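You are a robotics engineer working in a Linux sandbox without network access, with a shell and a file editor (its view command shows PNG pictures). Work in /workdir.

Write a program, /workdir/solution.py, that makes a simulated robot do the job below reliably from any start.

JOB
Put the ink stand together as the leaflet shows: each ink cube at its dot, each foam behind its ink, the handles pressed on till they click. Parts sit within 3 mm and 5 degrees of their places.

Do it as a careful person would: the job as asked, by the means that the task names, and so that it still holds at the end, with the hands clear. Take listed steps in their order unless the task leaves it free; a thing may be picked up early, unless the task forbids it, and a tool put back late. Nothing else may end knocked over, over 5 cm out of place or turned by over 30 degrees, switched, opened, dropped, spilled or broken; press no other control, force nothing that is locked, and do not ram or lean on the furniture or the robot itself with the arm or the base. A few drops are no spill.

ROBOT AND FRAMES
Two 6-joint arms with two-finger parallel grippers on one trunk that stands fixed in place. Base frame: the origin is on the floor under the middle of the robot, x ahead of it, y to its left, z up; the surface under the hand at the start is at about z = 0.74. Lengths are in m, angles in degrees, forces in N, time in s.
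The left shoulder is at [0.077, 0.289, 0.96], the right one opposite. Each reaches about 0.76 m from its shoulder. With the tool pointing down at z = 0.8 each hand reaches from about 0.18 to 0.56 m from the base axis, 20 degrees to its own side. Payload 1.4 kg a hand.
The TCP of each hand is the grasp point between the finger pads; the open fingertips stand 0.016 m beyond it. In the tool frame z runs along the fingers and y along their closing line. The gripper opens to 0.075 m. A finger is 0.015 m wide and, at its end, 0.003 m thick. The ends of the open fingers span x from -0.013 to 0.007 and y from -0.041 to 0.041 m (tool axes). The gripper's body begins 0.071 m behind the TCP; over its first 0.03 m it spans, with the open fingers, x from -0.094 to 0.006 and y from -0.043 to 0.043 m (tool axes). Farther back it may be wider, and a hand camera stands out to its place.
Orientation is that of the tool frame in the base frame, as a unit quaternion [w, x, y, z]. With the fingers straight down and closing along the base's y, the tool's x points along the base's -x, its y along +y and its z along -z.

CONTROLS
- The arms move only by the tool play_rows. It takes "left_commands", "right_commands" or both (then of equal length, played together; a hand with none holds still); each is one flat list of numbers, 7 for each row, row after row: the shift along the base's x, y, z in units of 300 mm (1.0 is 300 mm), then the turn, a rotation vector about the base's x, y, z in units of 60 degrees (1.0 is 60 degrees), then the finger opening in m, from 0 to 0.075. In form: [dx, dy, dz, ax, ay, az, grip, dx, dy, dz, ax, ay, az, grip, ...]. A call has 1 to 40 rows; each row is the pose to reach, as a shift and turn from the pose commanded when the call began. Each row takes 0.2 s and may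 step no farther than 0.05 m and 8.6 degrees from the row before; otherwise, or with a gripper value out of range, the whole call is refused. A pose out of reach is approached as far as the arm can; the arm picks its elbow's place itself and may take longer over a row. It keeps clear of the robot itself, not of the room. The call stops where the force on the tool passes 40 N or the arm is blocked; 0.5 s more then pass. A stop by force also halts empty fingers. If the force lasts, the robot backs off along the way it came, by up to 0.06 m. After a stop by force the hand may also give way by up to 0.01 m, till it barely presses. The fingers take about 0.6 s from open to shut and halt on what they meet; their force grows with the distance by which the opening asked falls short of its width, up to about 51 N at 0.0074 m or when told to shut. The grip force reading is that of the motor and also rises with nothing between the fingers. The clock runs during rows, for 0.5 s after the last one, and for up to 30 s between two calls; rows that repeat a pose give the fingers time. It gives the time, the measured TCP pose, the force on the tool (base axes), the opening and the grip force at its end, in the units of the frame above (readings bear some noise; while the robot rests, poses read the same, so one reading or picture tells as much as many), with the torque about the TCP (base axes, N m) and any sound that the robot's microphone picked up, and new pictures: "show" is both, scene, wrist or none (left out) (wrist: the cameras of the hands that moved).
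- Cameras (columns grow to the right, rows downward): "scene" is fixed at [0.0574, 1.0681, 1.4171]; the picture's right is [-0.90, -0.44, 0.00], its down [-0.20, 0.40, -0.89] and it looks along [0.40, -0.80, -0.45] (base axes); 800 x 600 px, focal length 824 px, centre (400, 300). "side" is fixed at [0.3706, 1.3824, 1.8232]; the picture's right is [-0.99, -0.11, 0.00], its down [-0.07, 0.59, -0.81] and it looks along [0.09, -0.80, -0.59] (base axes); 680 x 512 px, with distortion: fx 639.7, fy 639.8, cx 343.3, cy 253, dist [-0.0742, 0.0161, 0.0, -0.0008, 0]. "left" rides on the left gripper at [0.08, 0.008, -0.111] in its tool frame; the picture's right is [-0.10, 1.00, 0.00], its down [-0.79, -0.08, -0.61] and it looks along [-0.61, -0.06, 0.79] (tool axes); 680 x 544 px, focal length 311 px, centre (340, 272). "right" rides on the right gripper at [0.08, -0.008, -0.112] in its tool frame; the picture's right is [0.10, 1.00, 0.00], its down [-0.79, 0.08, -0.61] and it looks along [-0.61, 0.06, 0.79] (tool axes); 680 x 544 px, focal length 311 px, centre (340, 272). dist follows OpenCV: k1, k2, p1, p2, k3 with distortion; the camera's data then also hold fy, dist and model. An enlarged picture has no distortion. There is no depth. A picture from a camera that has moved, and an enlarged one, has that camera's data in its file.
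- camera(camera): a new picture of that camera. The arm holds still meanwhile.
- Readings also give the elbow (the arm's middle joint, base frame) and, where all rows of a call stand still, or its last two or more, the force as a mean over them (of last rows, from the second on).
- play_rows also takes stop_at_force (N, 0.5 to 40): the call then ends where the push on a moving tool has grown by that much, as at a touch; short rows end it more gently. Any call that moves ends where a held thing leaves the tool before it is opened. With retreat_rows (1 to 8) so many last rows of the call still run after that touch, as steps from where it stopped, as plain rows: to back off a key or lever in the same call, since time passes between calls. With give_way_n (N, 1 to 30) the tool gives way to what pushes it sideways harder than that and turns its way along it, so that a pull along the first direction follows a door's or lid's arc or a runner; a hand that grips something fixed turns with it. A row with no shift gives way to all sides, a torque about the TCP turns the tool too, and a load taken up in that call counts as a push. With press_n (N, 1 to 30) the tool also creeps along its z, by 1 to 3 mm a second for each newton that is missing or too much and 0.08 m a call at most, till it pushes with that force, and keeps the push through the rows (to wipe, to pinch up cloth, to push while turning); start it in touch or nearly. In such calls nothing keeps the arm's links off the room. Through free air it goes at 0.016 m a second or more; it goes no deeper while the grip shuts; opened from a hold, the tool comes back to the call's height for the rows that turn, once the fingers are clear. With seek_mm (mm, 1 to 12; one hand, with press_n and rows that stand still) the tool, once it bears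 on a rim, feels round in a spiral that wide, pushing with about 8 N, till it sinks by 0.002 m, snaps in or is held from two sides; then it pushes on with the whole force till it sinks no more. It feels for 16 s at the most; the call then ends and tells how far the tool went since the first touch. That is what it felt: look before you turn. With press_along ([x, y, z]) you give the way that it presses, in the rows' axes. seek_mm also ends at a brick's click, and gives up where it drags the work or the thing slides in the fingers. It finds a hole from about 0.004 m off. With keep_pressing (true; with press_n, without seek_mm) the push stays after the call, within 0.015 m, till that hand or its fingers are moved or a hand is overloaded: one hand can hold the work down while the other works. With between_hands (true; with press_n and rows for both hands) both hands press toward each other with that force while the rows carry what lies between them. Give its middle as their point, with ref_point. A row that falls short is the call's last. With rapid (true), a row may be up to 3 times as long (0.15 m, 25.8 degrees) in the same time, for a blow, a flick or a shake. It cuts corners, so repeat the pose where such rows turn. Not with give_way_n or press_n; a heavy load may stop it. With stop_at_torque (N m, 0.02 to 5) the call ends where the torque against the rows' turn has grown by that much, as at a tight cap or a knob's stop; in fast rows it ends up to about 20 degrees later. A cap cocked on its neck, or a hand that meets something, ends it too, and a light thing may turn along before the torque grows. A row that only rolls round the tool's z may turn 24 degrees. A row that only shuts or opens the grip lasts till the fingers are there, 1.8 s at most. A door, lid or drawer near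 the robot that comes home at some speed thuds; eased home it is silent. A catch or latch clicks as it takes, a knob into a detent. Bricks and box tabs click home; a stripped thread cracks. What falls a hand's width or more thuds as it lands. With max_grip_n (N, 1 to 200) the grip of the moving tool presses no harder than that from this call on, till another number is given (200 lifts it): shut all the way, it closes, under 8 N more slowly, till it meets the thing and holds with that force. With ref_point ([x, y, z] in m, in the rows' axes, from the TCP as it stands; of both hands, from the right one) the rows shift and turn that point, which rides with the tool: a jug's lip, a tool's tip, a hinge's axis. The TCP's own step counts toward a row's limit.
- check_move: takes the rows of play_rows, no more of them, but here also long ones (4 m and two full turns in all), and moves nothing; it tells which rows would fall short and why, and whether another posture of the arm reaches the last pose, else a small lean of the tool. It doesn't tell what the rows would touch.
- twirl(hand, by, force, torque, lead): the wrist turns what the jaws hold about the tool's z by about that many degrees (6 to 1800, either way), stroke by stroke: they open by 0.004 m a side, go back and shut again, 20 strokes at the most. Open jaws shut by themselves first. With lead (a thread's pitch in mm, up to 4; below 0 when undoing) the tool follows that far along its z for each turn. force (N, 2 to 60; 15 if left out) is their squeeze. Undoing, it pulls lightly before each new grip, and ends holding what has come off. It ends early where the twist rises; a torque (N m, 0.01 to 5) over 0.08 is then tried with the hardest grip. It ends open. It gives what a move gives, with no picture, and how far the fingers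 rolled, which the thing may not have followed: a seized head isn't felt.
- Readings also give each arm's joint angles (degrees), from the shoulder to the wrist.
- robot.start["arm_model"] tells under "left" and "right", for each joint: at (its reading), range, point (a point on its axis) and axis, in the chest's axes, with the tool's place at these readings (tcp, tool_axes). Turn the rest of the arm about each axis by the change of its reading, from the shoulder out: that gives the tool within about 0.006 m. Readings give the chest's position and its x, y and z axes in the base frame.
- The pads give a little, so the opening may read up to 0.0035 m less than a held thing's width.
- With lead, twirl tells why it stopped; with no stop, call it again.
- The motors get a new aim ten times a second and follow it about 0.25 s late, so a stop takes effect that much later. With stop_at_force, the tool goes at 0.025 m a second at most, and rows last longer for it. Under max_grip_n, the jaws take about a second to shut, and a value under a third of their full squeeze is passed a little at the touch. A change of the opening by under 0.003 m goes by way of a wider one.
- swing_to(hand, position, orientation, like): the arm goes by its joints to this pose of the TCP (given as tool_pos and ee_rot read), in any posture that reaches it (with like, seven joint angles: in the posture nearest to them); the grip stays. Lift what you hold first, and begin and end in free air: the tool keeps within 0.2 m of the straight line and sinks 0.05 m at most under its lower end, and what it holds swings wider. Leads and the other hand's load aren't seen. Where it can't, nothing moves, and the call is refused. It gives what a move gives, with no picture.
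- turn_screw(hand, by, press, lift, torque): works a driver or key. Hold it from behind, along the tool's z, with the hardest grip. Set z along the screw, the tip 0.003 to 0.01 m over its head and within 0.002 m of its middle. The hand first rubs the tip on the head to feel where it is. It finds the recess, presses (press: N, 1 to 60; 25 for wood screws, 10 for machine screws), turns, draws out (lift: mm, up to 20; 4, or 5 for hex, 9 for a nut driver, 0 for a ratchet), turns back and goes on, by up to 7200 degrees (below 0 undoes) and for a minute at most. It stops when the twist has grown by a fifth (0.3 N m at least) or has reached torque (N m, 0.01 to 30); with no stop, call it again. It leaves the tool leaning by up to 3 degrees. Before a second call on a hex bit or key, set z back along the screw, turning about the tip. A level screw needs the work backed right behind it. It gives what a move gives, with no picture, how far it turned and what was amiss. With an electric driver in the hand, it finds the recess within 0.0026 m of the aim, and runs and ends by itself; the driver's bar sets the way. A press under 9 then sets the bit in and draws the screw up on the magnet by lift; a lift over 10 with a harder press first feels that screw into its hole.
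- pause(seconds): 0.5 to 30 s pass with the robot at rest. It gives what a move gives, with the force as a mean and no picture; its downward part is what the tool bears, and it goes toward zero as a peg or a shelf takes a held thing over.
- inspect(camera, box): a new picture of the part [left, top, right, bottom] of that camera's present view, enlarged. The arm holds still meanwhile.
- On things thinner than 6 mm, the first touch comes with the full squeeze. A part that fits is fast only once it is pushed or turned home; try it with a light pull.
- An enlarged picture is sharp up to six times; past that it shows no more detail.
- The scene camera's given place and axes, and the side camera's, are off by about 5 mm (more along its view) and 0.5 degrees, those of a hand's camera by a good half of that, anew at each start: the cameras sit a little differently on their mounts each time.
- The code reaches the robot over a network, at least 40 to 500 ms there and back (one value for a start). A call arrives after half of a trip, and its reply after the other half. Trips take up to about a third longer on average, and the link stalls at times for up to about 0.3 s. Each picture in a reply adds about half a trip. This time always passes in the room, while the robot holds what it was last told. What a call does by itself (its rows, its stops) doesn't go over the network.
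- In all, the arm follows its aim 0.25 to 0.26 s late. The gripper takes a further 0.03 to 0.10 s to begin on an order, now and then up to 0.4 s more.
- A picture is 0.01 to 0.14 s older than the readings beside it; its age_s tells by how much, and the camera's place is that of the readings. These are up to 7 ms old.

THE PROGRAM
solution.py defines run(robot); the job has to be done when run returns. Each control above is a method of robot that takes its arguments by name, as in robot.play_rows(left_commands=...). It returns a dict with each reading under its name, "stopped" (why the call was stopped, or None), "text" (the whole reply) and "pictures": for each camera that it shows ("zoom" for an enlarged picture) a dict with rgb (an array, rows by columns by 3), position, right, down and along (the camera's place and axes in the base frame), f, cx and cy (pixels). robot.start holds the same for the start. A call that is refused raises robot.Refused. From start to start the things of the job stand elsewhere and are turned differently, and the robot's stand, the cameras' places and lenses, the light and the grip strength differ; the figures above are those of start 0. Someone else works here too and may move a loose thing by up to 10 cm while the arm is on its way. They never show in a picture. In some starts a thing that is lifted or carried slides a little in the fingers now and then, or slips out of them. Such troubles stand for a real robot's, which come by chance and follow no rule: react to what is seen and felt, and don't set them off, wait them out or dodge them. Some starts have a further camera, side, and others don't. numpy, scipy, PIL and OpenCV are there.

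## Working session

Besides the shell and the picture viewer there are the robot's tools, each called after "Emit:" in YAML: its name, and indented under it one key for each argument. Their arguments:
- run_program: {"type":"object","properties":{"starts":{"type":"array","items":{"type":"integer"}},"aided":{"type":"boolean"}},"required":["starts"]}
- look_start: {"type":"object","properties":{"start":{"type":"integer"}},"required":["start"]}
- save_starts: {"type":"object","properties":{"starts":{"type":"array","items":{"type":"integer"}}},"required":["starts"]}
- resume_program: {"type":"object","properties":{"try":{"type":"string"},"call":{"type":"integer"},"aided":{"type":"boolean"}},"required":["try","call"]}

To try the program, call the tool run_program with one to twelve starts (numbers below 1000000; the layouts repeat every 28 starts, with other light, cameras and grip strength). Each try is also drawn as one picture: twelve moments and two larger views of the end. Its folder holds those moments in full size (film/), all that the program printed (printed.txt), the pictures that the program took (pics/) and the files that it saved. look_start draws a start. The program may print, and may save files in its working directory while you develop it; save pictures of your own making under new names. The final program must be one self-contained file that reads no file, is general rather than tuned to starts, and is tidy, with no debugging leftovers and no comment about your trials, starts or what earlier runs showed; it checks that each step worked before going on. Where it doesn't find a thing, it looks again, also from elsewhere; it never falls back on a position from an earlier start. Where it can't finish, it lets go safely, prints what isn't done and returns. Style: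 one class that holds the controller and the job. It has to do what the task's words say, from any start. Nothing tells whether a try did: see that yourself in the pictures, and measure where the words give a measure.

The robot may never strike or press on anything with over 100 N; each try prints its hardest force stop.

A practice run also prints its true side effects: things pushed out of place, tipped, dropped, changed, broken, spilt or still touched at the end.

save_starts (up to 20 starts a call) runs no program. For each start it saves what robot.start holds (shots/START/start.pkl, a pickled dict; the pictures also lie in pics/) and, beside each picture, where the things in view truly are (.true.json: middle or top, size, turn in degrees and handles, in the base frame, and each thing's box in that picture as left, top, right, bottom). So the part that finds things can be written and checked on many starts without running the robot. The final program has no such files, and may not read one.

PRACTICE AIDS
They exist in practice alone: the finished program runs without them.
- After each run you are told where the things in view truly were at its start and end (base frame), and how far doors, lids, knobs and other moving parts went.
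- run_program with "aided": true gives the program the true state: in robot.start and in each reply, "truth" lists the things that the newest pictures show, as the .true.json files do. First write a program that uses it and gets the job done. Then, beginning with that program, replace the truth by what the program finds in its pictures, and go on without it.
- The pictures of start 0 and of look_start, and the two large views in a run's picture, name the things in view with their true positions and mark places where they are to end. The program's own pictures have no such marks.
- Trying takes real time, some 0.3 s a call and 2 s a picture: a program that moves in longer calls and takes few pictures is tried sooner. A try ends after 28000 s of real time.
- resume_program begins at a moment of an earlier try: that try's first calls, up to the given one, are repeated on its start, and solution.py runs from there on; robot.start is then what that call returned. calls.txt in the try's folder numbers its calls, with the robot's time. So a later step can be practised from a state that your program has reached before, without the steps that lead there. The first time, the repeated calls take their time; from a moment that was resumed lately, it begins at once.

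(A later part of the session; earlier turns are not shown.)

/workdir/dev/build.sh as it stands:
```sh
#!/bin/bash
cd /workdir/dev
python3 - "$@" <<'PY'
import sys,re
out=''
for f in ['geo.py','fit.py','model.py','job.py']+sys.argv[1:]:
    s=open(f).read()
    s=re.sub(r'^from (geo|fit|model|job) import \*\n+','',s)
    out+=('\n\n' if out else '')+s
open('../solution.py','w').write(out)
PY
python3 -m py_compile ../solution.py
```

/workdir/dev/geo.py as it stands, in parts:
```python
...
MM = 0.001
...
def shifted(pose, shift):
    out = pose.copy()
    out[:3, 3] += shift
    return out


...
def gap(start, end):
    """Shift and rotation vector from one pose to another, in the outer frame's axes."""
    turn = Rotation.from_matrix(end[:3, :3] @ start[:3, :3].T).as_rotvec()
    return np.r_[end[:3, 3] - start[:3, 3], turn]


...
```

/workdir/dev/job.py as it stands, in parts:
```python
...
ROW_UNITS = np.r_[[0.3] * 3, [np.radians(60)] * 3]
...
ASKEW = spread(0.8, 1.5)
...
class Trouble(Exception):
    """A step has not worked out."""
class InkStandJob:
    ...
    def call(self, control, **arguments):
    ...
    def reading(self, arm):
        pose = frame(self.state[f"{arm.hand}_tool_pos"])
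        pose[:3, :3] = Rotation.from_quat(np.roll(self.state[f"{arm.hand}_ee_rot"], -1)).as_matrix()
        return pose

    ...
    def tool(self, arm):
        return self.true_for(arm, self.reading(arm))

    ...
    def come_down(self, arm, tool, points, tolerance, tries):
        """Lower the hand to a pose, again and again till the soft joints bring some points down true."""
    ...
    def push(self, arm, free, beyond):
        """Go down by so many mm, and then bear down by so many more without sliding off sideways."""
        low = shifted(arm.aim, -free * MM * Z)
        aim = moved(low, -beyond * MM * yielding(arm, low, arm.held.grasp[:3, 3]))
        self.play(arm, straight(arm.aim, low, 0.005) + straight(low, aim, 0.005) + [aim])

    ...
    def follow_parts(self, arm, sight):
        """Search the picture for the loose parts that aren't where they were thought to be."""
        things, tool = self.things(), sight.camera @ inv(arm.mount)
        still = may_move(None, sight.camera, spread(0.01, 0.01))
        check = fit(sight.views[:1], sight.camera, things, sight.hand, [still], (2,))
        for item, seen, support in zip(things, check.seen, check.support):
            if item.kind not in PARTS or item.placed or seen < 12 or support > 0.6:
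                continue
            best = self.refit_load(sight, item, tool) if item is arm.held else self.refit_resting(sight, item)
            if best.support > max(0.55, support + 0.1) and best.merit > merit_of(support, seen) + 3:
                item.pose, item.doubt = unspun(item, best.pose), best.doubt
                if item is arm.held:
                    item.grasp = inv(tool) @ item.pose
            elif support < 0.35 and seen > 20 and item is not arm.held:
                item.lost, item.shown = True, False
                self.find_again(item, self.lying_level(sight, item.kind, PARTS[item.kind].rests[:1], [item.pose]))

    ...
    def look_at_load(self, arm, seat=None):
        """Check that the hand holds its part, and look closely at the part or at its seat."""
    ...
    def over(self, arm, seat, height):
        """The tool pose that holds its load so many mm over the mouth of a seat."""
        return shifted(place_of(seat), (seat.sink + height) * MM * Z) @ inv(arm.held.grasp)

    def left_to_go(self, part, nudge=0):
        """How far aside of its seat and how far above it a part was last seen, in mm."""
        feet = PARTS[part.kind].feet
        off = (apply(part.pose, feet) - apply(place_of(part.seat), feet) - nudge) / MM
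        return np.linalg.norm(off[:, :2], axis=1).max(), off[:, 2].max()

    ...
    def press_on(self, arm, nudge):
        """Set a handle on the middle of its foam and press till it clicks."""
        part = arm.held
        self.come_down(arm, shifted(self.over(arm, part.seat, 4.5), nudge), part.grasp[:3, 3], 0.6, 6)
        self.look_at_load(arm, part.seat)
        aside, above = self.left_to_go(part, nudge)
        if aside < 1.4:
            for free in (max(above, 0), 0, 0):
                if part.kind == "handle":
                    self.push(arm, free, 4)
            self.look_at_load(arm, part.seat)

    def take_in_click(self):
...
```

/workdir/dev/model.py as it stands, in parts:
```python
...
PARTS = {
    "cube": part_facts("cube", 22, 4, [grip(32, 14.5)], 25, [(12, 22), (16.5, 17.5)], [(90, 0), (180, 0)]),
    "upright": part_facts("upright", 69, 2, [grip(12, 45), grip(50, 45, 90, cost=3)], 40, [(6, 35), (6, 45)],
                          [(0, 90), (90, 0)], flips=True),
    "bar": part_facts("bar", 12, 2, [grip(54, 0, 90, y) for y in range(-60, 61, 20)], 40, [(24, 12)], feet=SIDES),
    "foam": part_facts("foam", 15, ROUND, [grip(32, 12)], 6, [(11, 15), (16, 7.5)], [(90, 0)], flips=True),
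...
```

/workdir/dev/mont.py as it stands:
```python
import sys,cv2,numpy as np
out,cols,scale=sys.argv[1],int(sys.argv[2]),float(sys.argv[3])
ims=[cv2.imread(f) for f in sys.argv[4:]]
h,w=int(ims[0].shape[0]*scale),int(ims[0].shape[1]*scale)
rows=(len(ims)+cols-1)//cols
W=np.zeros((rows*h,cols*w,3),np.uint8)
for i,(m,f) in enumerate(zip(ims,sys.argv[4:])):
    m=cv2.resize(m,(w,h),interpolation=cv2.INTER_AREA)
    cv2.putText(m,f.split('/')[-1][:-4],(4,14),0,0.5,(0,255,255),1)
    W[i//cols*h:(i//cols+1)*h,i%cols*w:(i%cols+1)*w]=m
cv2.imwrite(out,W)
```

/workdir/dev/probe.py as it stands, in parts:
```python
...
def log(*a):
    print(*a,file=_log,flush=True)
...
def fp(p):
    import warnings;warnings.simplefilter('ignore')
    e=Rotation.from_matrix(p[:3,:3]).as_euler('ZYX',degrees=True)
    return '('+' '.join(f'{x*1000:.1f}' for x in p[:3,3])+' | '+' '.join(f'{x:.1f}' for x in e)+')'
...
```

Emit:
run_program:
  starts: [4,6,12,16,17,18,19,20]
  aided: true

```text
start 4: the program ran to its end; ended at 491 s after 385 calls; force stops 0; side effects: none; picture: runs/020_start4/film.png
truly, at the start (base frame, m): beech upright middle [0.49, 0.245, 0.785], turned -90.0 degrees; beech upright middle [0.49, 0.325, 0.785], turned -90.0 degrees; well bar middle [0.605, 0.277, 0.765], turned -90.0 degrees; mint green ink cube middle [0.482, -0.193, 0.76], turned -118.0 degrees; mint green blending foam middle [0.535, -0.266, 0.756], turned -90.0 degrees; teal ink cube middle [0.47, -0.266, 0.76], turned -90.0 degrees; teal blending foam middle [0.553, -0.148, 0.756], turned 5.0 degrees; blue ink cube middle [0.47, -0.13, 0.76], turned -90.0 degrees; blue blending foam middle [0.535, -0.198, 0.756], turned -90.0 degrees; beech handle middle [0.6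, -0.13, 0.78], turned -90.0 degrees; beech handle middle [0.593, -0.209, 0.78], turned -36.0 degrees; beech handle middle [0.6, -0.266, 0.78], turned -90.0 degrees; ink stand base middle [0.492, 0.045, 0.76], turned -90.0 degrees; ink project board middle [0.565, 0.045, 0.751], turned -90.0 degrees
truly, at the end (base frame, m): beech upright middle [0.528, -0.057, 0.793], turned -90.0 degrees; beech upright middle [0.527, 0.147, 0.793], turned -90.0 degrees; well bar middle [0.527, 0.045, 0.822], turned -90.0 degrees; mint green ink cube middle [0.46, 0.106, 0.772], turned -89.0 degrees; mint green blending foam middle [0.528, 0.106, 0.83], turned -59.0 degrees; teal ink cube middle [0.46, 0.045, 0.772], turned -89.0 degrees; teal blending foam middle [0.527, 0.046, 0.83], turned 21.0 degrees; blue ink cube middle [0.459, -0.015, 0.772], turned -90.0 degrees; blue blending foam middle [0.527, -0.016, 0.83], turned -99.0 degrees; beech handle middle [0.528, 0.106, 0.87], turned -45.0 degrees; beech handle middle [0.527, 0.046, 0.87], turned -20.0 degrees; beech handle middle [0.527, -0.016, 0.87], turned -60.0 degrees; teal tea towel middle [0.507, 0.557, 0.749], its own corners [[0.405, 0.679, 0.741], [0.416, 0.435, 0.741], [0.596, 0.432, 0.742], [0.607, 0.677, 0.741]], 53% lying open; ink stand base middle [0.492, 0.045, 0.76], turned -90.0 degrees
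The ink stand is together.

start 6: the program ran to its end; ended at 478 s after 393 calls; force stops 0; side effects: none; picture: runs/020_start6/film.png
truly, at the start (base frame, m): beech upright middle [0.49, 0.245, 0.785], turned -90.0 degrees; beech upright middle [0.49, 0.325, 0.785], turned -90.0 degrees; well bar middle [0.605, 0.277, 0.765], turned -90.0 degrees; mint green ink cube middle [0.47, -0.198, 0.76], turned -90.0 degrees; mint green blending foam middle [0.55, -0.273, 0.756], turned -163.0 degrees; teal ink cube middle [0.47, -0.266, 0.76], turned -90.0 degrees; teal blending foam middle [0.535, -0.13, 0.756], turned -90.0 degrees; blue ink cube middle [0.47, -0.13, 0.76], turned -90.0 degrees; blue blending foam middle [0.535, -0.198, 0.756], turned -90.0 degrees; beech handle middle [0.6, -0.13, 0.78], turned -90.0 degrees; beech handle middle [0.6, -0.181, 0.78], turned -27.0 degrees; beech handle middle [0.6, -0.266, 0.78], turned -90.0 degrees; ink stand base middle [0.492, 0.045, 0.76], turned -90.0 degrees; ink project board middle [0.565, 0.045, 0.751], turned -90.0 degrees
truly, at the end (base frame, m): beech upright middle [0.527, -0.057, 0.793], turned -90.0 degrees; beech upright middle [0.527, 0.147, 0.793], turned -90.0 degrees; well bar middle [0.527, 0.044, 0.822], turned -90.0 degrees; mint green ink cube middle [0.46, 0.106, 0.772], turned 0.0 degrees; mint green blending foam middle [0.528, 0.106, 0.83], turned -134.0 degrees; teal ink cube middle [0.459, 0.046, 0.772], turned -90.0 degrees; teal blending foam middle [0.528, 0.045, 0.83], turned -106.0 degrees; blue ink cube middle [0.459, -0.015, 0.772], turned -90.0 degrees; blue blending foam middle [0.527, -0.015, 0.83], turned -91.0 degrees; beech handle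 middle [0.528, 0.106, 0.87], turned -60.0 degrees; beech handle middle [0.528, 0.045, 0.87], turned 3.0 degrees; beech handle middle [0.527, -0.015, 0.87], turned -90.0 degrees; teal tea towel middle [0.507, 0.557, 0.749], its own corners [[0.405, 0.679, 0.741], [0.416, 0.435, 0.741], [0.596, 0.432, 0.742], [0.607, 0.677, 0.741]], 53% lying open; ink stand base middle [0.492, 0.045, 0.76], turned -90.0 degrees
The ink stand is together.

start 12: the program ran to its end; ended at 725 s after 441 calls; force stops 0; side effects: none; picture: runs/020_start12/film.png
truly, at the start (base frame, m): beech upright middle [0.49, 0.245, 0.785], turned -90.0 degrees; beech upright middle [0.49, 0.325, 0.785], turned -90.0 degrees; well bar middle [0.605, 0.277, 0.765], turned -90.0 degrees; mint green ink cube middle [0.47, -0.198, 0.76], turned -90.0 degrees; mint green blending foam middle [0.535, -0.266, 0.756], turned -90.0 degrees; teal ink cube middle [0.47, -0.266, 0.76], turned -90.0 degrees; teal blending foam middle [0.535, -0.13, 0.756], turned -90.0 degrees; blue ink cube middle [0.461, -0.12, 0.76], turned 75.0 degrees; blue blending foam middle [0.535, -0.198, 0.756], turned -90.0 degrees; beech handle middle [0.611, -0.139, 0.78], turned -39.0 degrees; beech handle middle [0.6, -0.198, 0.78], turned -90.0 degrees; beech handle middle [0.6, -0.266, 0.78], turned -90.0 degrees; ink stand base middle [0.492, 0.045, 0.76], turned -90.0 degrees; ink project board middle [0.565, 0.045, 0.751], turned -90.0 degrees
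truly, at the end (base frame, m): beech upright middle [0.528, -0.057, 0.793], turned -90.0 degrees; beech upright middle [0.528, 0.147, 0.793], turned -90.0 degrees; well bar middle [0.528, 0.045, 0.822], turned -90.0 degrees; mint green ink cube middle [0.46, 0.105, 0.772], turned -89.0 degrees; mint green blending foam middle [0.528, 0.104, 0.83], turned -47.0 degrees; teal ink cube middle [0.461, 0.045, 0.772], turned -89.0 degrees; teal blending foam middle [0.528, 0.046, 0.83], turned -104.0 degrees; blue ink cube middle [0.46, -0.015, 0.772], turned 1.0 degrees; blue blending foam middle [0.527, -0.014, 0.83], turned -94.0 degrees; beech handle middle [0.528, 0.104, 0.87], turned -10.0 degrees; beech handle middle [0.528, 0.046, 0.87], turned -60.0 degrees; beech handle middle [0.527, -0.014, 0.87], turned -90.0 degrees; teal tea towel middle [0.507, 0.557, 0.749], its own corners [[0.405, 0.679, 0.741], [0.416, 0.435, 0.741], [0.596, 0.432, 0.742], [0.607, 0.677, 0.741]], 53% lying open; ink stand base middle [0.492, 0.045, 0.76], turned -90.0 degrees
The ink stand is together.

start 16: the program ran to its end; ended at 537 s after 408 calls; force stops 0; side effects: none; picture: runs/020_start16/film.png
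truly, at the start (base frame, m): beech upright middle [0.49, 0.195, 0.785], turned -90.0 degrees; beech upright middle [0.49, 0.275, 0.785], turned -90.0 degrees; well bar middle [0.605, 0.227, 0.765], turned -90.0 degrees; mint green ink cube middle [0.47, -0.248, 0.76], turned -90.0 degrees; mint green blending foam middle [0.535, -0.316, 0.756], turned -90.0 degrees; teal ink cube middle [0.484, -0.302, 0.76], turned 75.0 degrees; teal blending foam middle [0.535, -0.18, 0.756], turned -90.0 degrees; blue ink cube middle [0.47, -0.18, 0.76], turned -90.0 degrees; blue blending foam middle [0.535, -0.248, 0.756], turned -90.0 degrees; beech handle middle [0.6, -0.18, 0.78], turned -90.0 degrees; beech handle middle [0.6, -0.248, 0.78], turned -90.0 degrees; beech handle middle [0.6, -0.316, 0.78], turned -90.0 degrees; ink stand base middle [0.492, -0.005, 0.76], turned -90.0 degrees; ink project board middle [0.565, -0.005, 0.751], turned -90.0 degrees
truly, at the end (base frame, m): beech upright middle [0.527, -0.107, 0.793], turned -90.0 degrees; beech upright middle [0.527, 0.097, 0.793], turned -90.0 degrees; well bar middle [0.526, -0.005, 0.822], turned -90.0 degrees; mint green ink cube middle [0.46, 0.055, 0.772], turned -89.0 degrees; mint green blending foam middle [0.527, 0.057, 0.83], turned -60.0 degrees; teal ink cube middle [0.46, -0.004, 0.772], turned -179.0 degrees; teal blending foam middle [0.526, -0.004, 0.83], turned -139.0 degrees; blue ink cube middle [0.46, -0.064, 0.772], turned -90.0 degrees; blue blending foam middle [0.525, -0.064, 0.83], turned -89.0 degrees; beech handle middle [0.527, 0.057, 0.87], turned -75.0 degrees; beech handle middle [0.526, -0.004, 0.87], turned -75.0 degrees; beech handle middle [0.525, -0.064, 0.87], turned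 -90.0 degrees; teal tea towel middle [0.507, 0.507, 0.749], its own corners [[0.405, 0.629, 0.741], [0.416, 0.385, 0.741], [0.596, 0.382, 0.742], [0.607, 0.627, 0.741]], 53% lying open; ink stand base middle [0.492, -0.005, 0.76], turned -90.0 degrees
The ink stand is together.

start 17: the program ran to its end; ended at 504 s after 387 calls; force stops 0; side effects: none; picture: runs/020_start17/film.png
truly, at the start (base frame, m): beech upright middle [0.49, 0.245, 0.785], turned -90.0 degrees; beech upright middle [0.49, 0.325, 0.785], turned -90.0 degrees; well bar middle [0.605, 0.277, 0.765], turned -90.0 degrees; mint green ink cube middle [0.47, -0.198, 0.76], turned -90.0 degrees; mint green blending foam middle [0.534, -0.249, 0.756], turned -86.0 degrees; teal ink cube middle [0.47, -0.266, 0.76], turned -90.0 degrees; teal blending foam middle [0.523, -0.12, 0.756], turned -138.0 degrees; blue ink cube middle [0.47, -0.13, 0.76], turned -90.0 degrees; blue blending foam middle [0.535, -0.198, 0.756], turned -90.0 degrees; beech handle middle [0.59, -0.13, 0.78], turned -60.0 degrees; beech handle middle [0.6, -0.198, 0.78], turned -90.0 degrees; beech handle middle [0.6, -0.266, 0.78], turned -90.0 degrees; ink stand base middle [0.492, 0.045, 0.76], turned -90.0 degrees; ink project board middle [0.565, 0.045, 0.751], turned -90.0 degrees
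truly, at the end (base frame, m): beech upright middle [0.527, -0.057, 0.793], turned -89.0 degrees; beech upright middle [0.527, 0.147, 0.793], turned -90.0 degrees; well bar middle [0.527, 0.046, 0.822], turned -90.0 degrees; mint green ink cube middle [0.461, 0.105, 0.772], turned -90.0 degrees; mint green blending foam middle [0.528, 0.107, 0.83], turned -54.0 degrees; teal ink cube middle [0.459, 0.044, 0.772], turned -90.0 degrees; teal blending foam middle [0.527, 0.047, 0.83], turned 178.0 degrees; blue ink cube middle [0.459, -0.015, 0.772], turned -90.0 degrees; blue blending foam middle [0.528, -0.013, 0.83], turned -89.0 degrees; beech handle middle [0.528, 0.107, 0.87], turned -14.0 degrees; beech handle middle [0.527, 0.047, 0.87], turned -75.0 degrees; beech handle middle [0.528, -0.013, 0.87], turned -60.0 degrees; teal tea towel middle [0.507, 0.557, 0.749], its own corners [[0.405, 0.679, 0.741], [0.416, 0.435, 0.741], [0.596, 0.432, 0.742], [0.607, 0.677, 0.741]], 53% lying open; ink stand base middle [0.492, 0.045, 0.76], turned -90.0 degrees
The ink stand is together.

start 18: the program ran to its end; ended at 501 s after 426 calls; force stops 0; side effects: none; picture: runs/020_start18/film.png
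truly, at the start (base frame, m): beech upright middle [0.49, 0.195, 0.785], turned -90.0 degrees; beech upright middle [0.49, 0.275, 0.785], turned -90.0 degrees; well bar middle [0.605, 0.227, 0.765], turned -90.0 degrees; mint green ink cube middle [0.47, -0.248, 0.76], turned -90.0 degrees; mint green blending foam middle [0.535, -0.316, 0.756], turned -90.0 degrees; teal ink cube middle [0.47, -0.316, 0.76], turned -90.0 degrees; teal blending foam middle [0.535, -0.18, 0.756], turned -90.0 degrees; blue ink cube middle [0.47, -0.18, 0.76], turned -90.0 degrees; blue blending foam middle [0.535, -0.248, 0.756], turned -90.0 degrees; beech handle middle [0.595, -0.163, 0.78], turned -62.0 degrees; beech handle middle [0.586, -0.258, 0.78], turned -141.0 degrees; beech handle middle [0.6, -0.316, 0.78], turned -90.0 degrees; ink stand base middle [0.492, -0.005, 0.76], turned -90.0 degrees; ink project board middle [0.565, -0.005, 0.751], turned -90.0 degrees
truly, at the end (base frame, m): beech upright middle [0.528, -0.107, 0.793], turned -90.0 degrees; beech upright middle [0.527, 0.097, 0.793], turned -90.0 degrees; well bar middle [0.527, -0.005, 0.822], turned -90.0 degrees; mint green ink cube middle [0.46, 0.055, 0.772], turned -89.0 degrees; mint green blending foam middle [0.527, 0.056, 0.83], turned -74.0 degrees; teal ink cube middle [0.46, -0.004, 0.772], turned -90.0 degrees; teal blending foam middle [0.527, -0.005, 0.83], turned -135.0 degrees; blue ink cube middle [0.459, -0.064, 0.772], turned -90.0 degrees; blue blending foam middle [0.527, -0.065, 0.83], turned -91.0 degrees; beech handle middle [0.527, 0.056, 0.87], turned -62.0 degrees; beech handle middle [0.527, -0.005, 0.87], turned -125.0 degrees; beech handle middle [0.527, -0.065, 0.87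], turned -90.0 degrees; teal tea towel middle [0.506, 0.507, 0.749], its own corners [[0.404, 0.629, 0.741], [0.416, 0.385, 0.741], [0.596, 0.383, 0.742], [0.606, 0.628, 0.741]], 53% lying open; ink stand base middle [0.492, -0.005, 0.76], turned -90.0 degrees
The ink stand is together.

start 19: the program ran to its end; ended at 591 s after 430 calls; force stops 0; side effects: none; picture: runs/020_start19/film.png
truly, at the start (base frame, m): beech upright middle [0.49, 0.195, 0.785], turned -90.0 degrees; beech upright middle [0.49, 0.275, 0.785], turned -90.0 degrees; well bar middle [0.605, 0.227, 0.765], turned -90.0 degrees; mint green ink cube middle [0.47, -0.248, 0.76], turned -90.0 degrees; mint green blending foam middle [0.535, -0.316, 0.756], turned -90.0 degrees; teal ink cube middle [0.452, -0.307, 0.76], turned 158.0 degrees; teal blending foam middle [0.535, -0.18, 0.756], turned -90.0 degrees; blue ink cube middle [0.47, -0.18, 0.76], turned -90.0 degrees; blue blending foam middle [0.535, -0.248, 0.756], turned -90.0 degrees; beech handle middle [0.588, -0.192, 0.78], turned 26.0 degrees; beech handle middle [0.6, -0.248, 0.78], turned -90.0 degrees; beech handle middle [0.6, -0.316, 0.78], turned -90.0 degrees; ink stand base middle [0.492, -0.005, 0.76], turned -90.0 degrees; ink project board middle [0.565, -0.005, 0.751], turned -90.0 degrees
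truly, at the end (base frame, m): beech upright middle [0.527, -0.107, 0.793], turned -90.0 degrees; beech upright middle [0.527, 0.097, 0.793], turned -90.0 degrees; well bar middle [0.527, -0.005, 0.822], turned -90.0 degrees; mint green ink cube middle [0.46, 0.056, 0.772], turned -90.0 degrees; mint green blending foam middle [0.528, 0.055, 0.83], turned -68.0 degrees; teal ink cube middle [0.46, -0.004, 0.772], turned -180.0 degrees; teal blending foam middle [0.528, -0.004, 0.83], turned -73.0 degrees; blue ink cube middle [0.46, -0.065, 0.772], turned -89.0 degrees; blue blending foam middle [0.527, -0.064, 0.83], turned -89.0 degrees; beech handle middle [0.528, 0.055, 0.87], turned 55.0 degrees; beech handle middle [0.528, -0.004, 0.87], turned -75.0 degrees; beech handle middle [0.527, -0.064, 0.87], turned -90.0 degrees; teal tea towel middle [0.507, 0.507, 0.749], its own corners [[0.405, 0.629, 0.741], [0.416, 0.385, 0.741], [0.596, 0.382, 0.742], [0.607, 0.627, 0.741]], 53% lying open; ink stand base middle [0.492, -0.005, 0.76], turned -90.0 degrees
The ink stand is together.

start 20: the program ran to its end; ended at 576 s after 414 calls; force stops 0; side effects: none; picture: runs/020_start20/film.png
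truly, at the start (base frame, m): beech upright middle [0.49, 0.245, 0.785], turned -90.0 degrees; beech upright middle [0.49, 0.325, 0.785], turned -90.0 degrees; well bar middle [0.605, 0.277, 0.765], turned -90.0 degrees; mint green ink cube middle [0.47, -0.198, 0.76], turned -90.0 degrees; mint green blending foam middle [0.535, -0.266, 0.756], turned -90.0 degrees; teal ink cube middle [0.477, -0.284, 0.76], turned -50.0 degrees; teal blending foam middle [0.541, -0.116, 0.756], turned 36.0 degrees; blue ink cube middle [0.478, -0.13, 0.76], turned -99.0 degrees; blue blending foam middle [0.533, -0.181, 0.756], turned 95.0 degrees; beech handle middle [0.6, -0.13, 0.78], turned -90.0 degrees; beech handle middle [0.6, -0.198, 0.78], turned -90.0 degrees; beech handle middle [0.6, -0.266, 0.78], turned -90.0 degrees; ink stand base middle [0.492, 0.045, 0.76], turned -90.0 degrees; ink project board middle [0.565, 0.045, 0.751], turned -90.0 degrees
truly, at the end (base frame, m): beech upright middle [0.527, -0.057, 0.793], turned -90.0 degrees; beech upright middle [0.527, 0.147, 0.793], turned -90.0 degrees; well bar middle [0.527, 0.046, 0.822], turned -90.0 degrees; mint green ink cube middle [0.459, 0.106, 0.772], turned -90.0 degrees; mint green blending foam middle [0.528, 0.107, 0.83], turned -76.0 degrees; teal ink cube middle [0.459, 0.046, 0.772], turned -90.0 degrees; teal blending foam middle [0.528, 0.047, 0.83], turned -37.0 degrees; blue ink cube middle [0.46, -0.014, 0.772], turned -89.0 degrees; blue blending foam middle [0.527, -0.013, 0.83], turned 139.0 degrees; beech handle middle [0.528, 0.107, 0.87], turned -60.0 degrees; beech handle middle [0.528, 0.047, 0.87], turned -75.0 degrees; beech handle middle [0.527, -0.013, 0.87], turned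 -75.0 degrees; teal tea towel middle [0.507, 0.557, 0.749], its own corners [[0.405, 0.679, 0.741], [0.416, 0.435, 0.741], [0.596, 0.432, 0.742], [0.607, 0.677, 0.741]], 53% lying open; ink stand base middle [0.492, 0.045, 0.76], turned -90.0 degrees
The ink stand is together.
```

```bash
cd /workdir/runs; cat > ../dev/an.sh <<'EOF'
#!/bin/bash
# anomalies
for r in "$@"; do echo "== $r"; grep -E "^ \* (BIG|TROUBLE|check|slid.*False|pressed.*False|end.*NOT)|STAGE|TEXT" $r/log.txt | grep -v "heard: snap" | awk '/PLAN/{print $1,$2,$3,$5,"STAGE";next}{print}' | cut -c1-${W:-120}; done
EOF
chmod +x ../dev/an.sh; ../dev/an.sh 020_*
```

```text
== 020_start12
 * slid [0.9 -4.0 13.7 | -0.7 -0.7 -0.4] False 
 * BIG held bar [0.3 0.6 -0.7 | -6.5 0.3 0.8] (539.9 23.8 818.9 | -0.7 -6.6 0.0) look45
 * BIG held foam [-2.5 0.1 4.4 | 0.4 -0.6 -0.3] (545.2 84.7 846.1 | -0.8 -0.9 0.0) look51
 * slid [0.9 1.4 2.5 | -0.4 -0.3 0.1] False 0.965
 * pressed handle [-1.3 0.5 4.4 | -0.1 0.2 0.0] False
 * pressed handle [0.6 -1.7 3.3 | -0.2 -0.2 -0.2] False
 * pressed handle [3.2 3.9 -0.2 | 0.3 -0.2 0.1] False
 * pressed dauber [1.0 0.9 3.1 | -0.1 0.3 0.1] False
 * pressed handle [1.8 2.2 0.0 | -0.0 0.1 0.3] False
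 * check cub0.78/43 cub0.82/54 cub0.82/40 upr0.84/17 upr0.68/16 bar0.50/185 dau0.86/38 dau0.83/44 dau0.78/33
== 020_start16
PLAN upright left 2.86 STAGE
 * end upright NOT PLACED [-172.6 102.4 -19.0 | 0.0 -0.0 0.1] 0.84 cpu=3
 * check cub0.84/42 cub0.93/54 cub0.81/40 upr0.96/14 upr0.79/13 bar0.72/192 dau0.81/35 dau0.83/44 dau0.75/32
== 020_start17
 * pressed handle [-1.8 1.0 4.6 | 0.1 0.2 0.1] False
 * check cub0.57/43 cub0.98/48 cub0.81/39 upr0.65/15 upr0.67/14 bar0.55/189 dau0.79/33 dau0.80/44 dau0.58/28
== 020_start18
PLAN upright left 2.86 STAGE
 * end upright NOT PLACED [-178.9 122.0 -19.0 | 0.0 -0.0 -0.0] 0.95 cpu=3
 * pressed handle [1.2 1.1 4.9 | -0.2 0.1 0.1] False
 * pressed handle [0.3 1.5 6.0 | 0.1 0.0 0.2] False
 * pressed handle [2.2 -1.1 4.7 | -0.2 -0.3 -0.1] False
 * check cub0.81/42 cub0.87/54 cub0.81/39 upr0.79/15 upr0.84/14 bar0.69/191 dau0.80/36 dau0.80/44 dau0.69/33
== 020_start19
 * BIG moved upright [-4.6 -1.7 -0.0 | -0.0 -0.0 -0.0] (487.9 266.9 751.0 | 0.0 -0.0 -0.0) look20
PLAN upright left 2.86 STAGE
 * end upright NOT PLACED [-174.8 114.5 -19.0 | 0.0 0.0 -0.1] 0.87 cpu=4
 * pressed handle [-1.4 0.8 2.8 | -0.4 0.4 0.1] False
 * pressed handle [1.9 1.6 8.5 | 0.0 -0.4 0.2] False
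 * check cub0.82/42 cub0.89/55 cub0.81/40 upr0.88/13 upr0.80/13 bar0.76/196 dau0.82/34 dau0.78/44 dau0.70/28
== 020_start20
 * BIG moved upright [-2.2 -13.1 -0.0 | 0.0 -0.0 -7.3] (514.6 298.7 751.0 | -7.8 0.0 0.0) look12
 * BIG moved upright [-7.7 1.9 0.0 | 0.0 0.0 7.5] (506.8 300.5 751.0 | -0.2 0.0 0.0) look22
 * BIG moved upright [7.7 9.3 0.0 | -0.0 -0.0 -2.4] (514.6 309.8 751.0 | -2.6 -0.0 0.0) look23
 * slid [1.4 3.3 5.3 | 0.7 -0.6 -0.1] False 0.976
 * slid [-1.1 0.9 2.6 | 0.2 -0.2 0.0] False 0.968
 * pressed handle [-1.6 -0.2 3.1 | -0.2 0.1 0.4] False
 * check cub0.67/42 cub0.91/53 cub0.82/39 upr0.93/15 upr0.83/15 bar0.60/185 dau0.84/32 dau0.85/44 dau0.76/27
== 020_start4
 * BIG held cube [-0.2 0.2 4.6 | -0.4 -1.5 -0.1] (456.5 -28.5 784.3 | -0.3 -1.5 0.3) look6
 * BIG moved upright [-4.5 -2.0 -0.0 | -0.0 -0.0 -1.1] (485.6 310.0 751.0 | -1.3 -0.0 -0.0) look20
 * BIG held foam [-2.9 -0.4 4.6 | 0.6 -0.6 -0.5] (529.1 93.9 829.2 | -0.3 -0.6 -0.8) look50
 * pressed handle [0.6 2.8 6.5 | 0.1 -0.1 0.2] False
 * check cub0.64/43 cub0.92/54 cub0.82/40 upr0.68/16 upr0.89/14 bar0.65/191 dau0.82/31 dau0.86/45 dau0.75/24
== 020_start6
 * BIG moved upright [-4.3 -0.2 -0.0 | 0.0 0.0 0.1] (484.2 330.5 751.0 | 0.4 0.0 0.0) look24
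 * slid [1.8 -1.2 13.0 | -0.2 -0.7 0.1] False 
 * check cub0.67/43 cub0.86/54 cub0.82/40 upr0.87/16 upr0.73/15 bar0.58/188 dau0.81/35 dau0.77/44 dau0.70/32
```

```bash
cd /workdir/runs; awk '/PLAN handle/{n++} n>=1' 020_start12/log.txt | grep -vE "^look|moved|ADV" | awk '/held handle/{next} {print}' | sed -E 's/read [0-9. -]+ lag/lag/; s/t=[0-9.]+ //' | cut -c1-120 | sed -n '12,75p'
```

```text
     truth handle est-true [ 0.7  0.1 -0.2] tilt 1 0.9
  play#315 r n=19 lag [0.1 -0.8 2.5 | 0.1 0.1 -0.3] op 18.9 F [-1.7, -1.0, -1.1] 
     truth handle est-true [ 1.   0.6 -0.3] tilt 0 0.3
  play#318 r n=3 lag [-0.3 -1.0 0.4 | -0.2 0.0 -0.4] op 18.9 F [1.1, 0.7, -0.2] 
     truth handle est-true [ 0.8  0.5 -0.5] tilt 0 0.3
  play#321 r n=5 lag [-0.4 -1.6 -0.3 | -0.2 -0.1 -0.2] op 18.9 F [1.9, 0.4, 0.3] 
  play#322 r n=5 lag [-0.0 -0.0 2.3 | 0.1 -0.1 0.1] op 18.9 F [0.3, 0.0, 0.4] 
  play#323 r n=5 lag [-0.1 0.1 2.0 | 0.0 -0.1 0.2] op 18.9 F [-0.2, 0.7, -0.2] 
  play#324 r n=5 lag [-1.0 1.0 1.7 | 0.1 -0.0 0.3] op 18.9 F [6.1, 5.9, 1.0] 
  play#325 r n=5 lag [-1.3 0.5 1.6 | -0.0 0.2 -0.0] op 18.9 F [1.3, 0.4, -0.6] 
   down x5 [ 0.9 -0.   0. ]
     truth handle est-true [ 0.8  0.9 -0.1] tilt 0 0.3
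 * pressed handle [-1.3 0.5 4.4 | -0.1 0.2 0.0] False
  play#328 r n=2 lag [-1.3 -0.0 -0.4 | -0.1 0.3 0.1] op 18.9 F [-1.1, -0.5, 0.5] 
     truth handle est-true [ 0.7  0.8 -0.2] tilt 0 0.3
  play#331 r n=5 lag [-0.9 1.2 3.7 | 0.1 0.1 0.2] op 18.9 F [-0.7, 0.3, -0.2] 
  play#332 r n=5 lag [-0.7 0.2 0.6 | 0.0 0.3 0.1] op 18.9 F [0.8, -0.1, 0.9] 
  play#333 r n=6 lag [0.7 0.9 1.1 | 0.1 -0.1 0.1] op 18.9 F [0.2, 0.4, 0.2] 
  play#334 r n=5 lag [0.6 -0.1 -1.9 | -0.0 -0.0 0.0] op 18.9 F [2.4, 1.4, 1.5] 
  play#335 r n=6 lag [0.5 -0.5 -1.1 | -0.0 -0.0 -0.0] op 18.9 F [0.5, 1.0, 0.2] 
   down x5 [-0.3  0.9  0.9]
     truth handle est-true [ 0.8  0.7 -0.3] tilt 0 0.3
 * pressed handle [0.6 -1.7 3.3 | -0.2 -0.2 -0.2] False
  play#338 r n=2 lag [-0.4 -1.5 -3.3 | -0.2 0.3 -0.3] op 18.9 F [-0.4, -1.1, -0.1] 
     truth handle est-true [0.1 0.7 0.2] tilt 1 0.4
  play#341 r n=5 lag [-0.5 -1.1 1.0 | -0.1 0.1 -0.1] op 18.9 F [0.9, -0.1, 0.0] 
  play#342 r n=5 lag [-0.9 -0.9 -0.5 | -0.0 0.0 -0.1] op 18.9 F [1.4, 0.6, 0.2] 
   down x2 [ 0.5 -0.   1.1]
     truth handle est-true [ 0.2  0.2 -0.3] tilt 0 0.1
  play#345 r n=4 lag [0.2 0.6 3.2 | 0.2 -0.2 -0.0] op 18.9 F [-1.2, -1.4, -0.1] 
  play#346 r n=4 lag [1.3 2.0 7.0 | 0.7 -1.0 -0.0] op 18.9 F [1.8, 1.8, 1.9] 
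  play#347 r n=4 lag [3.0 2.5 10.7 | 1.3 -1.4 -0.1] op 18.9 F [-0.4, -0.1, 1.5] 
     truth handle est-true [1.  0.9 0.3] tilt 0 0.3
 * pressed handle [3.2 3.9 -0.2 | 0.3 -0.2 0.1] False
  play#350 r n=4 lag [0.4 1.0 -6.0 | -0.3 0.3 -0.1] op 18.9 F [1.0, 0.2, -1.2] 
     truth handle est-true [ 0.6  0.7 -0.4] tilt 0 0.1
   TEXT 353 heard: snap
  play#353 r n=5 lag [0.7 -0.0 -1.8 | -0.1 0.1 -0.1] op 18.9 F [1.5, 1.0, 0.4] 
   down x1 [-1.3 -0.7  1.9]
     held dauber [0.2 0.1 -0.3 | -0.1 0.2 0.1] (540.6 84.9 826.0 | -0.9 0.3 -0.1) look85
     truth dauber est-true [ 0.7  0.2 -0.4] tilt 0 0.3
 * pressed dauber [1.0 0.9 3.1 | -0.1 0.3 0.1] False
  play#356 r n=3 lag [0.5 -1.3 -7.0 | -0.4 0.8 -0.1] op 18.9 F [7.2, 6.5, -0.8] 
     held dauber [-0.0 -0.0 0.0 | -0.0 -0.1 0.0] (538.4 82.9 829.4 | -0.9 0.5 -0.3) look86
     truth dauber est-true [ 0.8  0.4 -0.1] tilt 1 0.6
  play#359 r n=5 lag [-0.2 0.5 -1.5 | -0.3 0.4 0.1] op 18.9 F [5.3, 4.9, 0.8] 
  play#360 r n=5 lag [-0.6 0.2 -1.8 | -0.0 0.3 0.2] op 18.9 F [1.2, 1.9, -0.1] 
   down x2 [ 0.4 -0.1  0.3]
  play#361 r n=5 lag [-0.1 0.8 2.4 | 0.0 0.2 0.2] op 18.9 F [-1.9, -1.6, -0.9] 
     held dauber [0.0 -0.0 -0.1 | 0.0 0.0 -0.0] (539.4 83.4 824.0 | -0.9 0.1 0.1) look87
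     truth dauber est-true [0.4 0.6 0.5] tilt 0 0.1
 * slid [-0.1 -0.4 1.0 | 0.1 0.1 0.0] True 
  play#364 r n=1 lag [-0.2 -0.2 0.1 | -0.0 0.1 -0.0] op 18.9 F [-0.2, 0.0, -0.9] 
  play#365 r n=1 lag [-0.4 -0.4 -0.2 | -0.1 0.1 -0.1] op 33.8 F [-0.5, -0.7, 0.0] {'max_grip_n': 200}
  play#366 r n=6 lag [0.8 0.5 -5.2 | -0.2 0.2 -0.0] op 33.8 F [-0.6, -0.5, -1.5] 
     truth dauber est-true [ 0.1  0.5 -0.5] tilt 0 0.0
 * end dauber placed [-0.3 -0.7 0.0 | 0.0 -0.0 0.1] 0.87 cpu=5
PLAN handle right cost 2.03 yaw -1 lean 35 -> yaw 29 lean 35 w 20  (608.2 -220.3 749.0 | -30.7 0.0 -0.0)
  play#369 r n=25 lag [1.5 0.7 3.2 | 0.1 -0.5 0.1] op 37.8 F [0.7, -0.4, 0.1] 
     truth handle est-true [0.6 0.  0.5] tilt 0 0.0
  play#372 r n=3 lag [0.1 0.5 3.7 | -0.0 -0.6 0.2] op 37.8 F [0.5, 0.8, 1.9] 
  play#373 r n=3 lag [1.2 0.8 3.4 | -0.0 -0.6 0.2] op 37.8 F [0.4, -1.4, 1.2] 
     truth handle est-true [0.7 0.  0.5] tilt 0 0.0
  play#375 r n=5 lag [0.3 1.2 3.1 | -0.0 -0.5 0.3] op 37.8 F [-1.1, 0.0, 1.6] 
```

```bash
cd /workdir/runs; grep -E "^look2[2-5] |upright.*look2[2-9]|PLAN upright" 020_start20/log.txt | cut -c1-230; python3 ../dev/mont.py ../pics/m.png 3 0.7 020_start20/L012_0.jpg 020_start20/L022_0.jpg 020_start20/L023_0.jpg
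```

```text
look22 #93 r cpu=1.6 surprise [0.5 -3.0 -3.4 | -0.2 0.3 -0.2] boa0.86/63 bas0.83/385 sto0.95/107 cub0.77/50 cub0.85/85 cub0.75/129 upr0.75/61 upr0.60/35 bar0.85/118 foa0.95/18 han0.94/34 han0.96/14
 * BIG moved upright [-7.7 1.9 0.0 | 0.0 0.0 7.5] (506.8 300.5 751.0 | -0.2 0.0 0.0) look22
look23 #96 r cpu=0.6 surprise [0.4 1.6 3.1 | 0.1 -0.1 -0.1] boa0.89/71 bas0.82/373 sto0.91/125 cub0.74/51 cub0.85/74 cub0.83/128 upr0.75/61 upr0.85/28 bar0.84/139 foa0.94/18 han0.95/34
 * BIG moved upright [7.7 9.3 0.0 | -0.0 -0.0 -2.4] (514.6 309.8 751.0 | -2.6 -0.0 0.0) look23
look24 #103 r cpu=0.4 surprise [-1.1 1.0 0.4 | -0.1 -0.1 0.2] boa0.74/57 bas0.87/311 sto0.88/122 cub0.75/52 cub0.78/77 cub0.86/97 upr0.77/64 upr0.91/25 bar0.88/89 foa1.00/10 han0.91/31
look25 #108 r cpu=0.5 surprise [0.6 -0.4 -0.9 | 0.1 0.2 -0.0] boa0.84/70 bas0.87/329 sto0.92/121 cub0.76/50 cub0.81/78 cub0.85/125 upr0.75/61 upr0.83/28 bar0.93/88 foa0.95/17 han0.93/33 han0.94/8
PLAN upright left cost 2.56 yaw -0 lean 40 -> yaw -1 lean 40 w 12  (515.5 231.2 751.0 | -0.4 0.0 -0.0)
     moved upright [1.8 1.7 -0.0 | 0.0 -0.0 2.1] (516.5 311.5 751.0 | -0.4 -0.0 0.0) look26
     held upright [-0.8 0.0 0.9 | -0.1 -0.6 0.4] (511.4 231.5 771.4 | -0.7 0.6 0.6) look28
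     held upright [0.2 -0.0 -0.7 | 0.0 0.5 -0.0] (552.0 -71.4 790.2 | -0.6 0.4 0.0) look29
PLAN upright left cost 0.36 yaw -0 lean 15 -> yaw -0 lean 15 w 12  (516.5 311.5 751.0 | -0.3 -0.0 0.0)
```

View /workdir/pics/m.png

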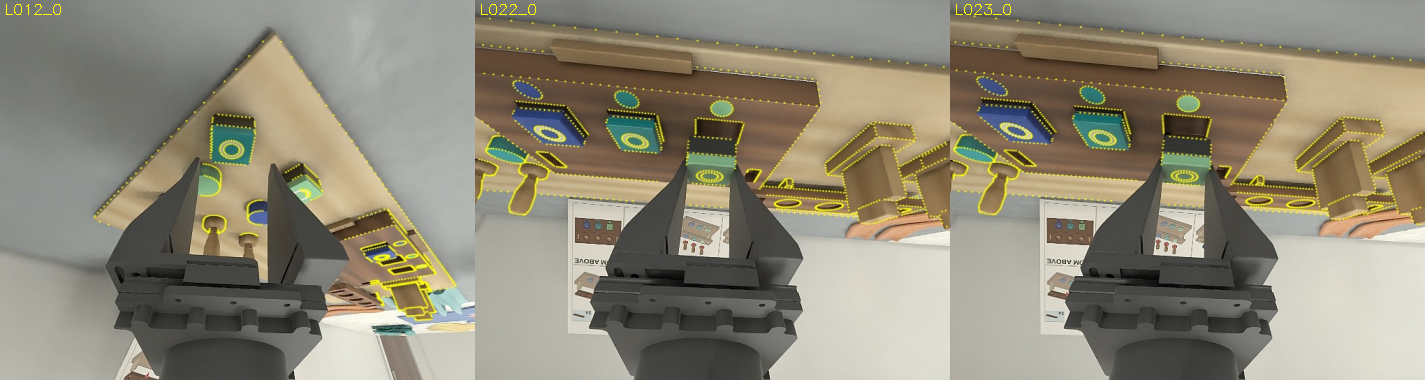

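```bash
cd /workdir/dev
python3 - <<'EOF'
s=open('job.py').read()
def rep(a,b):
    global s
    assert s.count(a)==1,(s.count(a),a)
    s=s.replace(a,b)
rep('''            if item.kind not in PARTS or item.placed or seen < 12 or support > 0.6:
                continue
''','''            far = np.linalg.norm((item.pose - sight.camera)[:3, 3]) > 0.33
            if item.kind not in PARTS or item.placed or far or seen < 12 or support > 0.6:
                continue
''')
rep('''        self.come_down(arm, shifted(self.over(arm, part.seat, 4.5), nudge), part.grasp[:3, 3], 0.6, 6)
        self.look_at_load(arm, part.seat)
        aside, above = self.left_to_go(part, nudge)
        if aside < 1.4:
            for free in (max(above, 0), 0, 0):
                if part.kind == "handle":
                    self.push(arm, free, 4)
            self.look_at_load(arm, part.seat)
''','''        for allowed in (1.2, 1.4, 1.7):
            self.come_down(arm, shifted(self.over(arm, part.seat, 4.5), nudge), part.grasp[:3, 3], 0.6, 5)
            self.look_at_load(arm, part.seat)
            aside, above = self.left_to_go(part, nudge)
            if part.kind != "handle" or aside < allowed:
                break
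        for free in (max(above, 0), 0, 0):
            if part.kind == "handle" and aside < allowed:
                self.push(arm, free, 4)
        self.look_at_load(arm, part.seat)
''')
open('job.py','w').write(s)
EOF
cat > x6.py <<'EOF'
class Dropper(Probe):
    armed=False;kinds=('cube','upright','bar','foam','handle');share=1.0
    def insert(s,arm):
        p=arm.held
        if not hasattr(s,'rng'): s.rng=np.random.default_rng(int(abs(s.state['left_tool_pos'][0])*1e6)+s.calls)
        s.armed=p.kind in s.kinds and not getattr(p,'dropped',False) and s.rng.random()<s.share
        p.dropped=True
        return super().insert(arm)
    def play(s,arm,aims,**kw):
        if not s.armed: return super().play(arm,aims,**kw)
        s.armed=False;k=int(s.rng.integers(1,len(aims)));p=arm.held
        aims=(aims+[aims[-1]]*3)[:k+3]
        rows=[np.r_[gap(arm.aim,a)/ROW_UNITS,0 if i<k else min(.075,(p.width+14)*MM)] for i,a in enumerate(aims)]
        s.call('play_rows',**{f'{arm.hand}_commands':np.ravel(rows).tolist()},max_grip_n=200)
        arm.aim=s.reading(arm);log(' * DROP',p.kind,'row',k,fp(s.tool(arm)@p.grasp))
        raise Trouble('dropped on purpose')
    def search_for(s,part):
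        n=s.n;t=time.process_time()
        try: super().search_for(part)
        finally:
            log(' * search',part.kind,'LOST' if part.lost else 'found',f'looks {n+1}-{s.n} cpu={time.process_time()-t:.0f}','ASKEW' if part.doubt is ASKEW else '',fp(part.pose))
def run(robot):
    Dropper(robot).run()
EOF
./build.sh probe.py x6.py; sed -i 's/BIG|TROUBLE/BIG|DROP|search|TROUBLE/' an.sh
```

```text
(no output)
```

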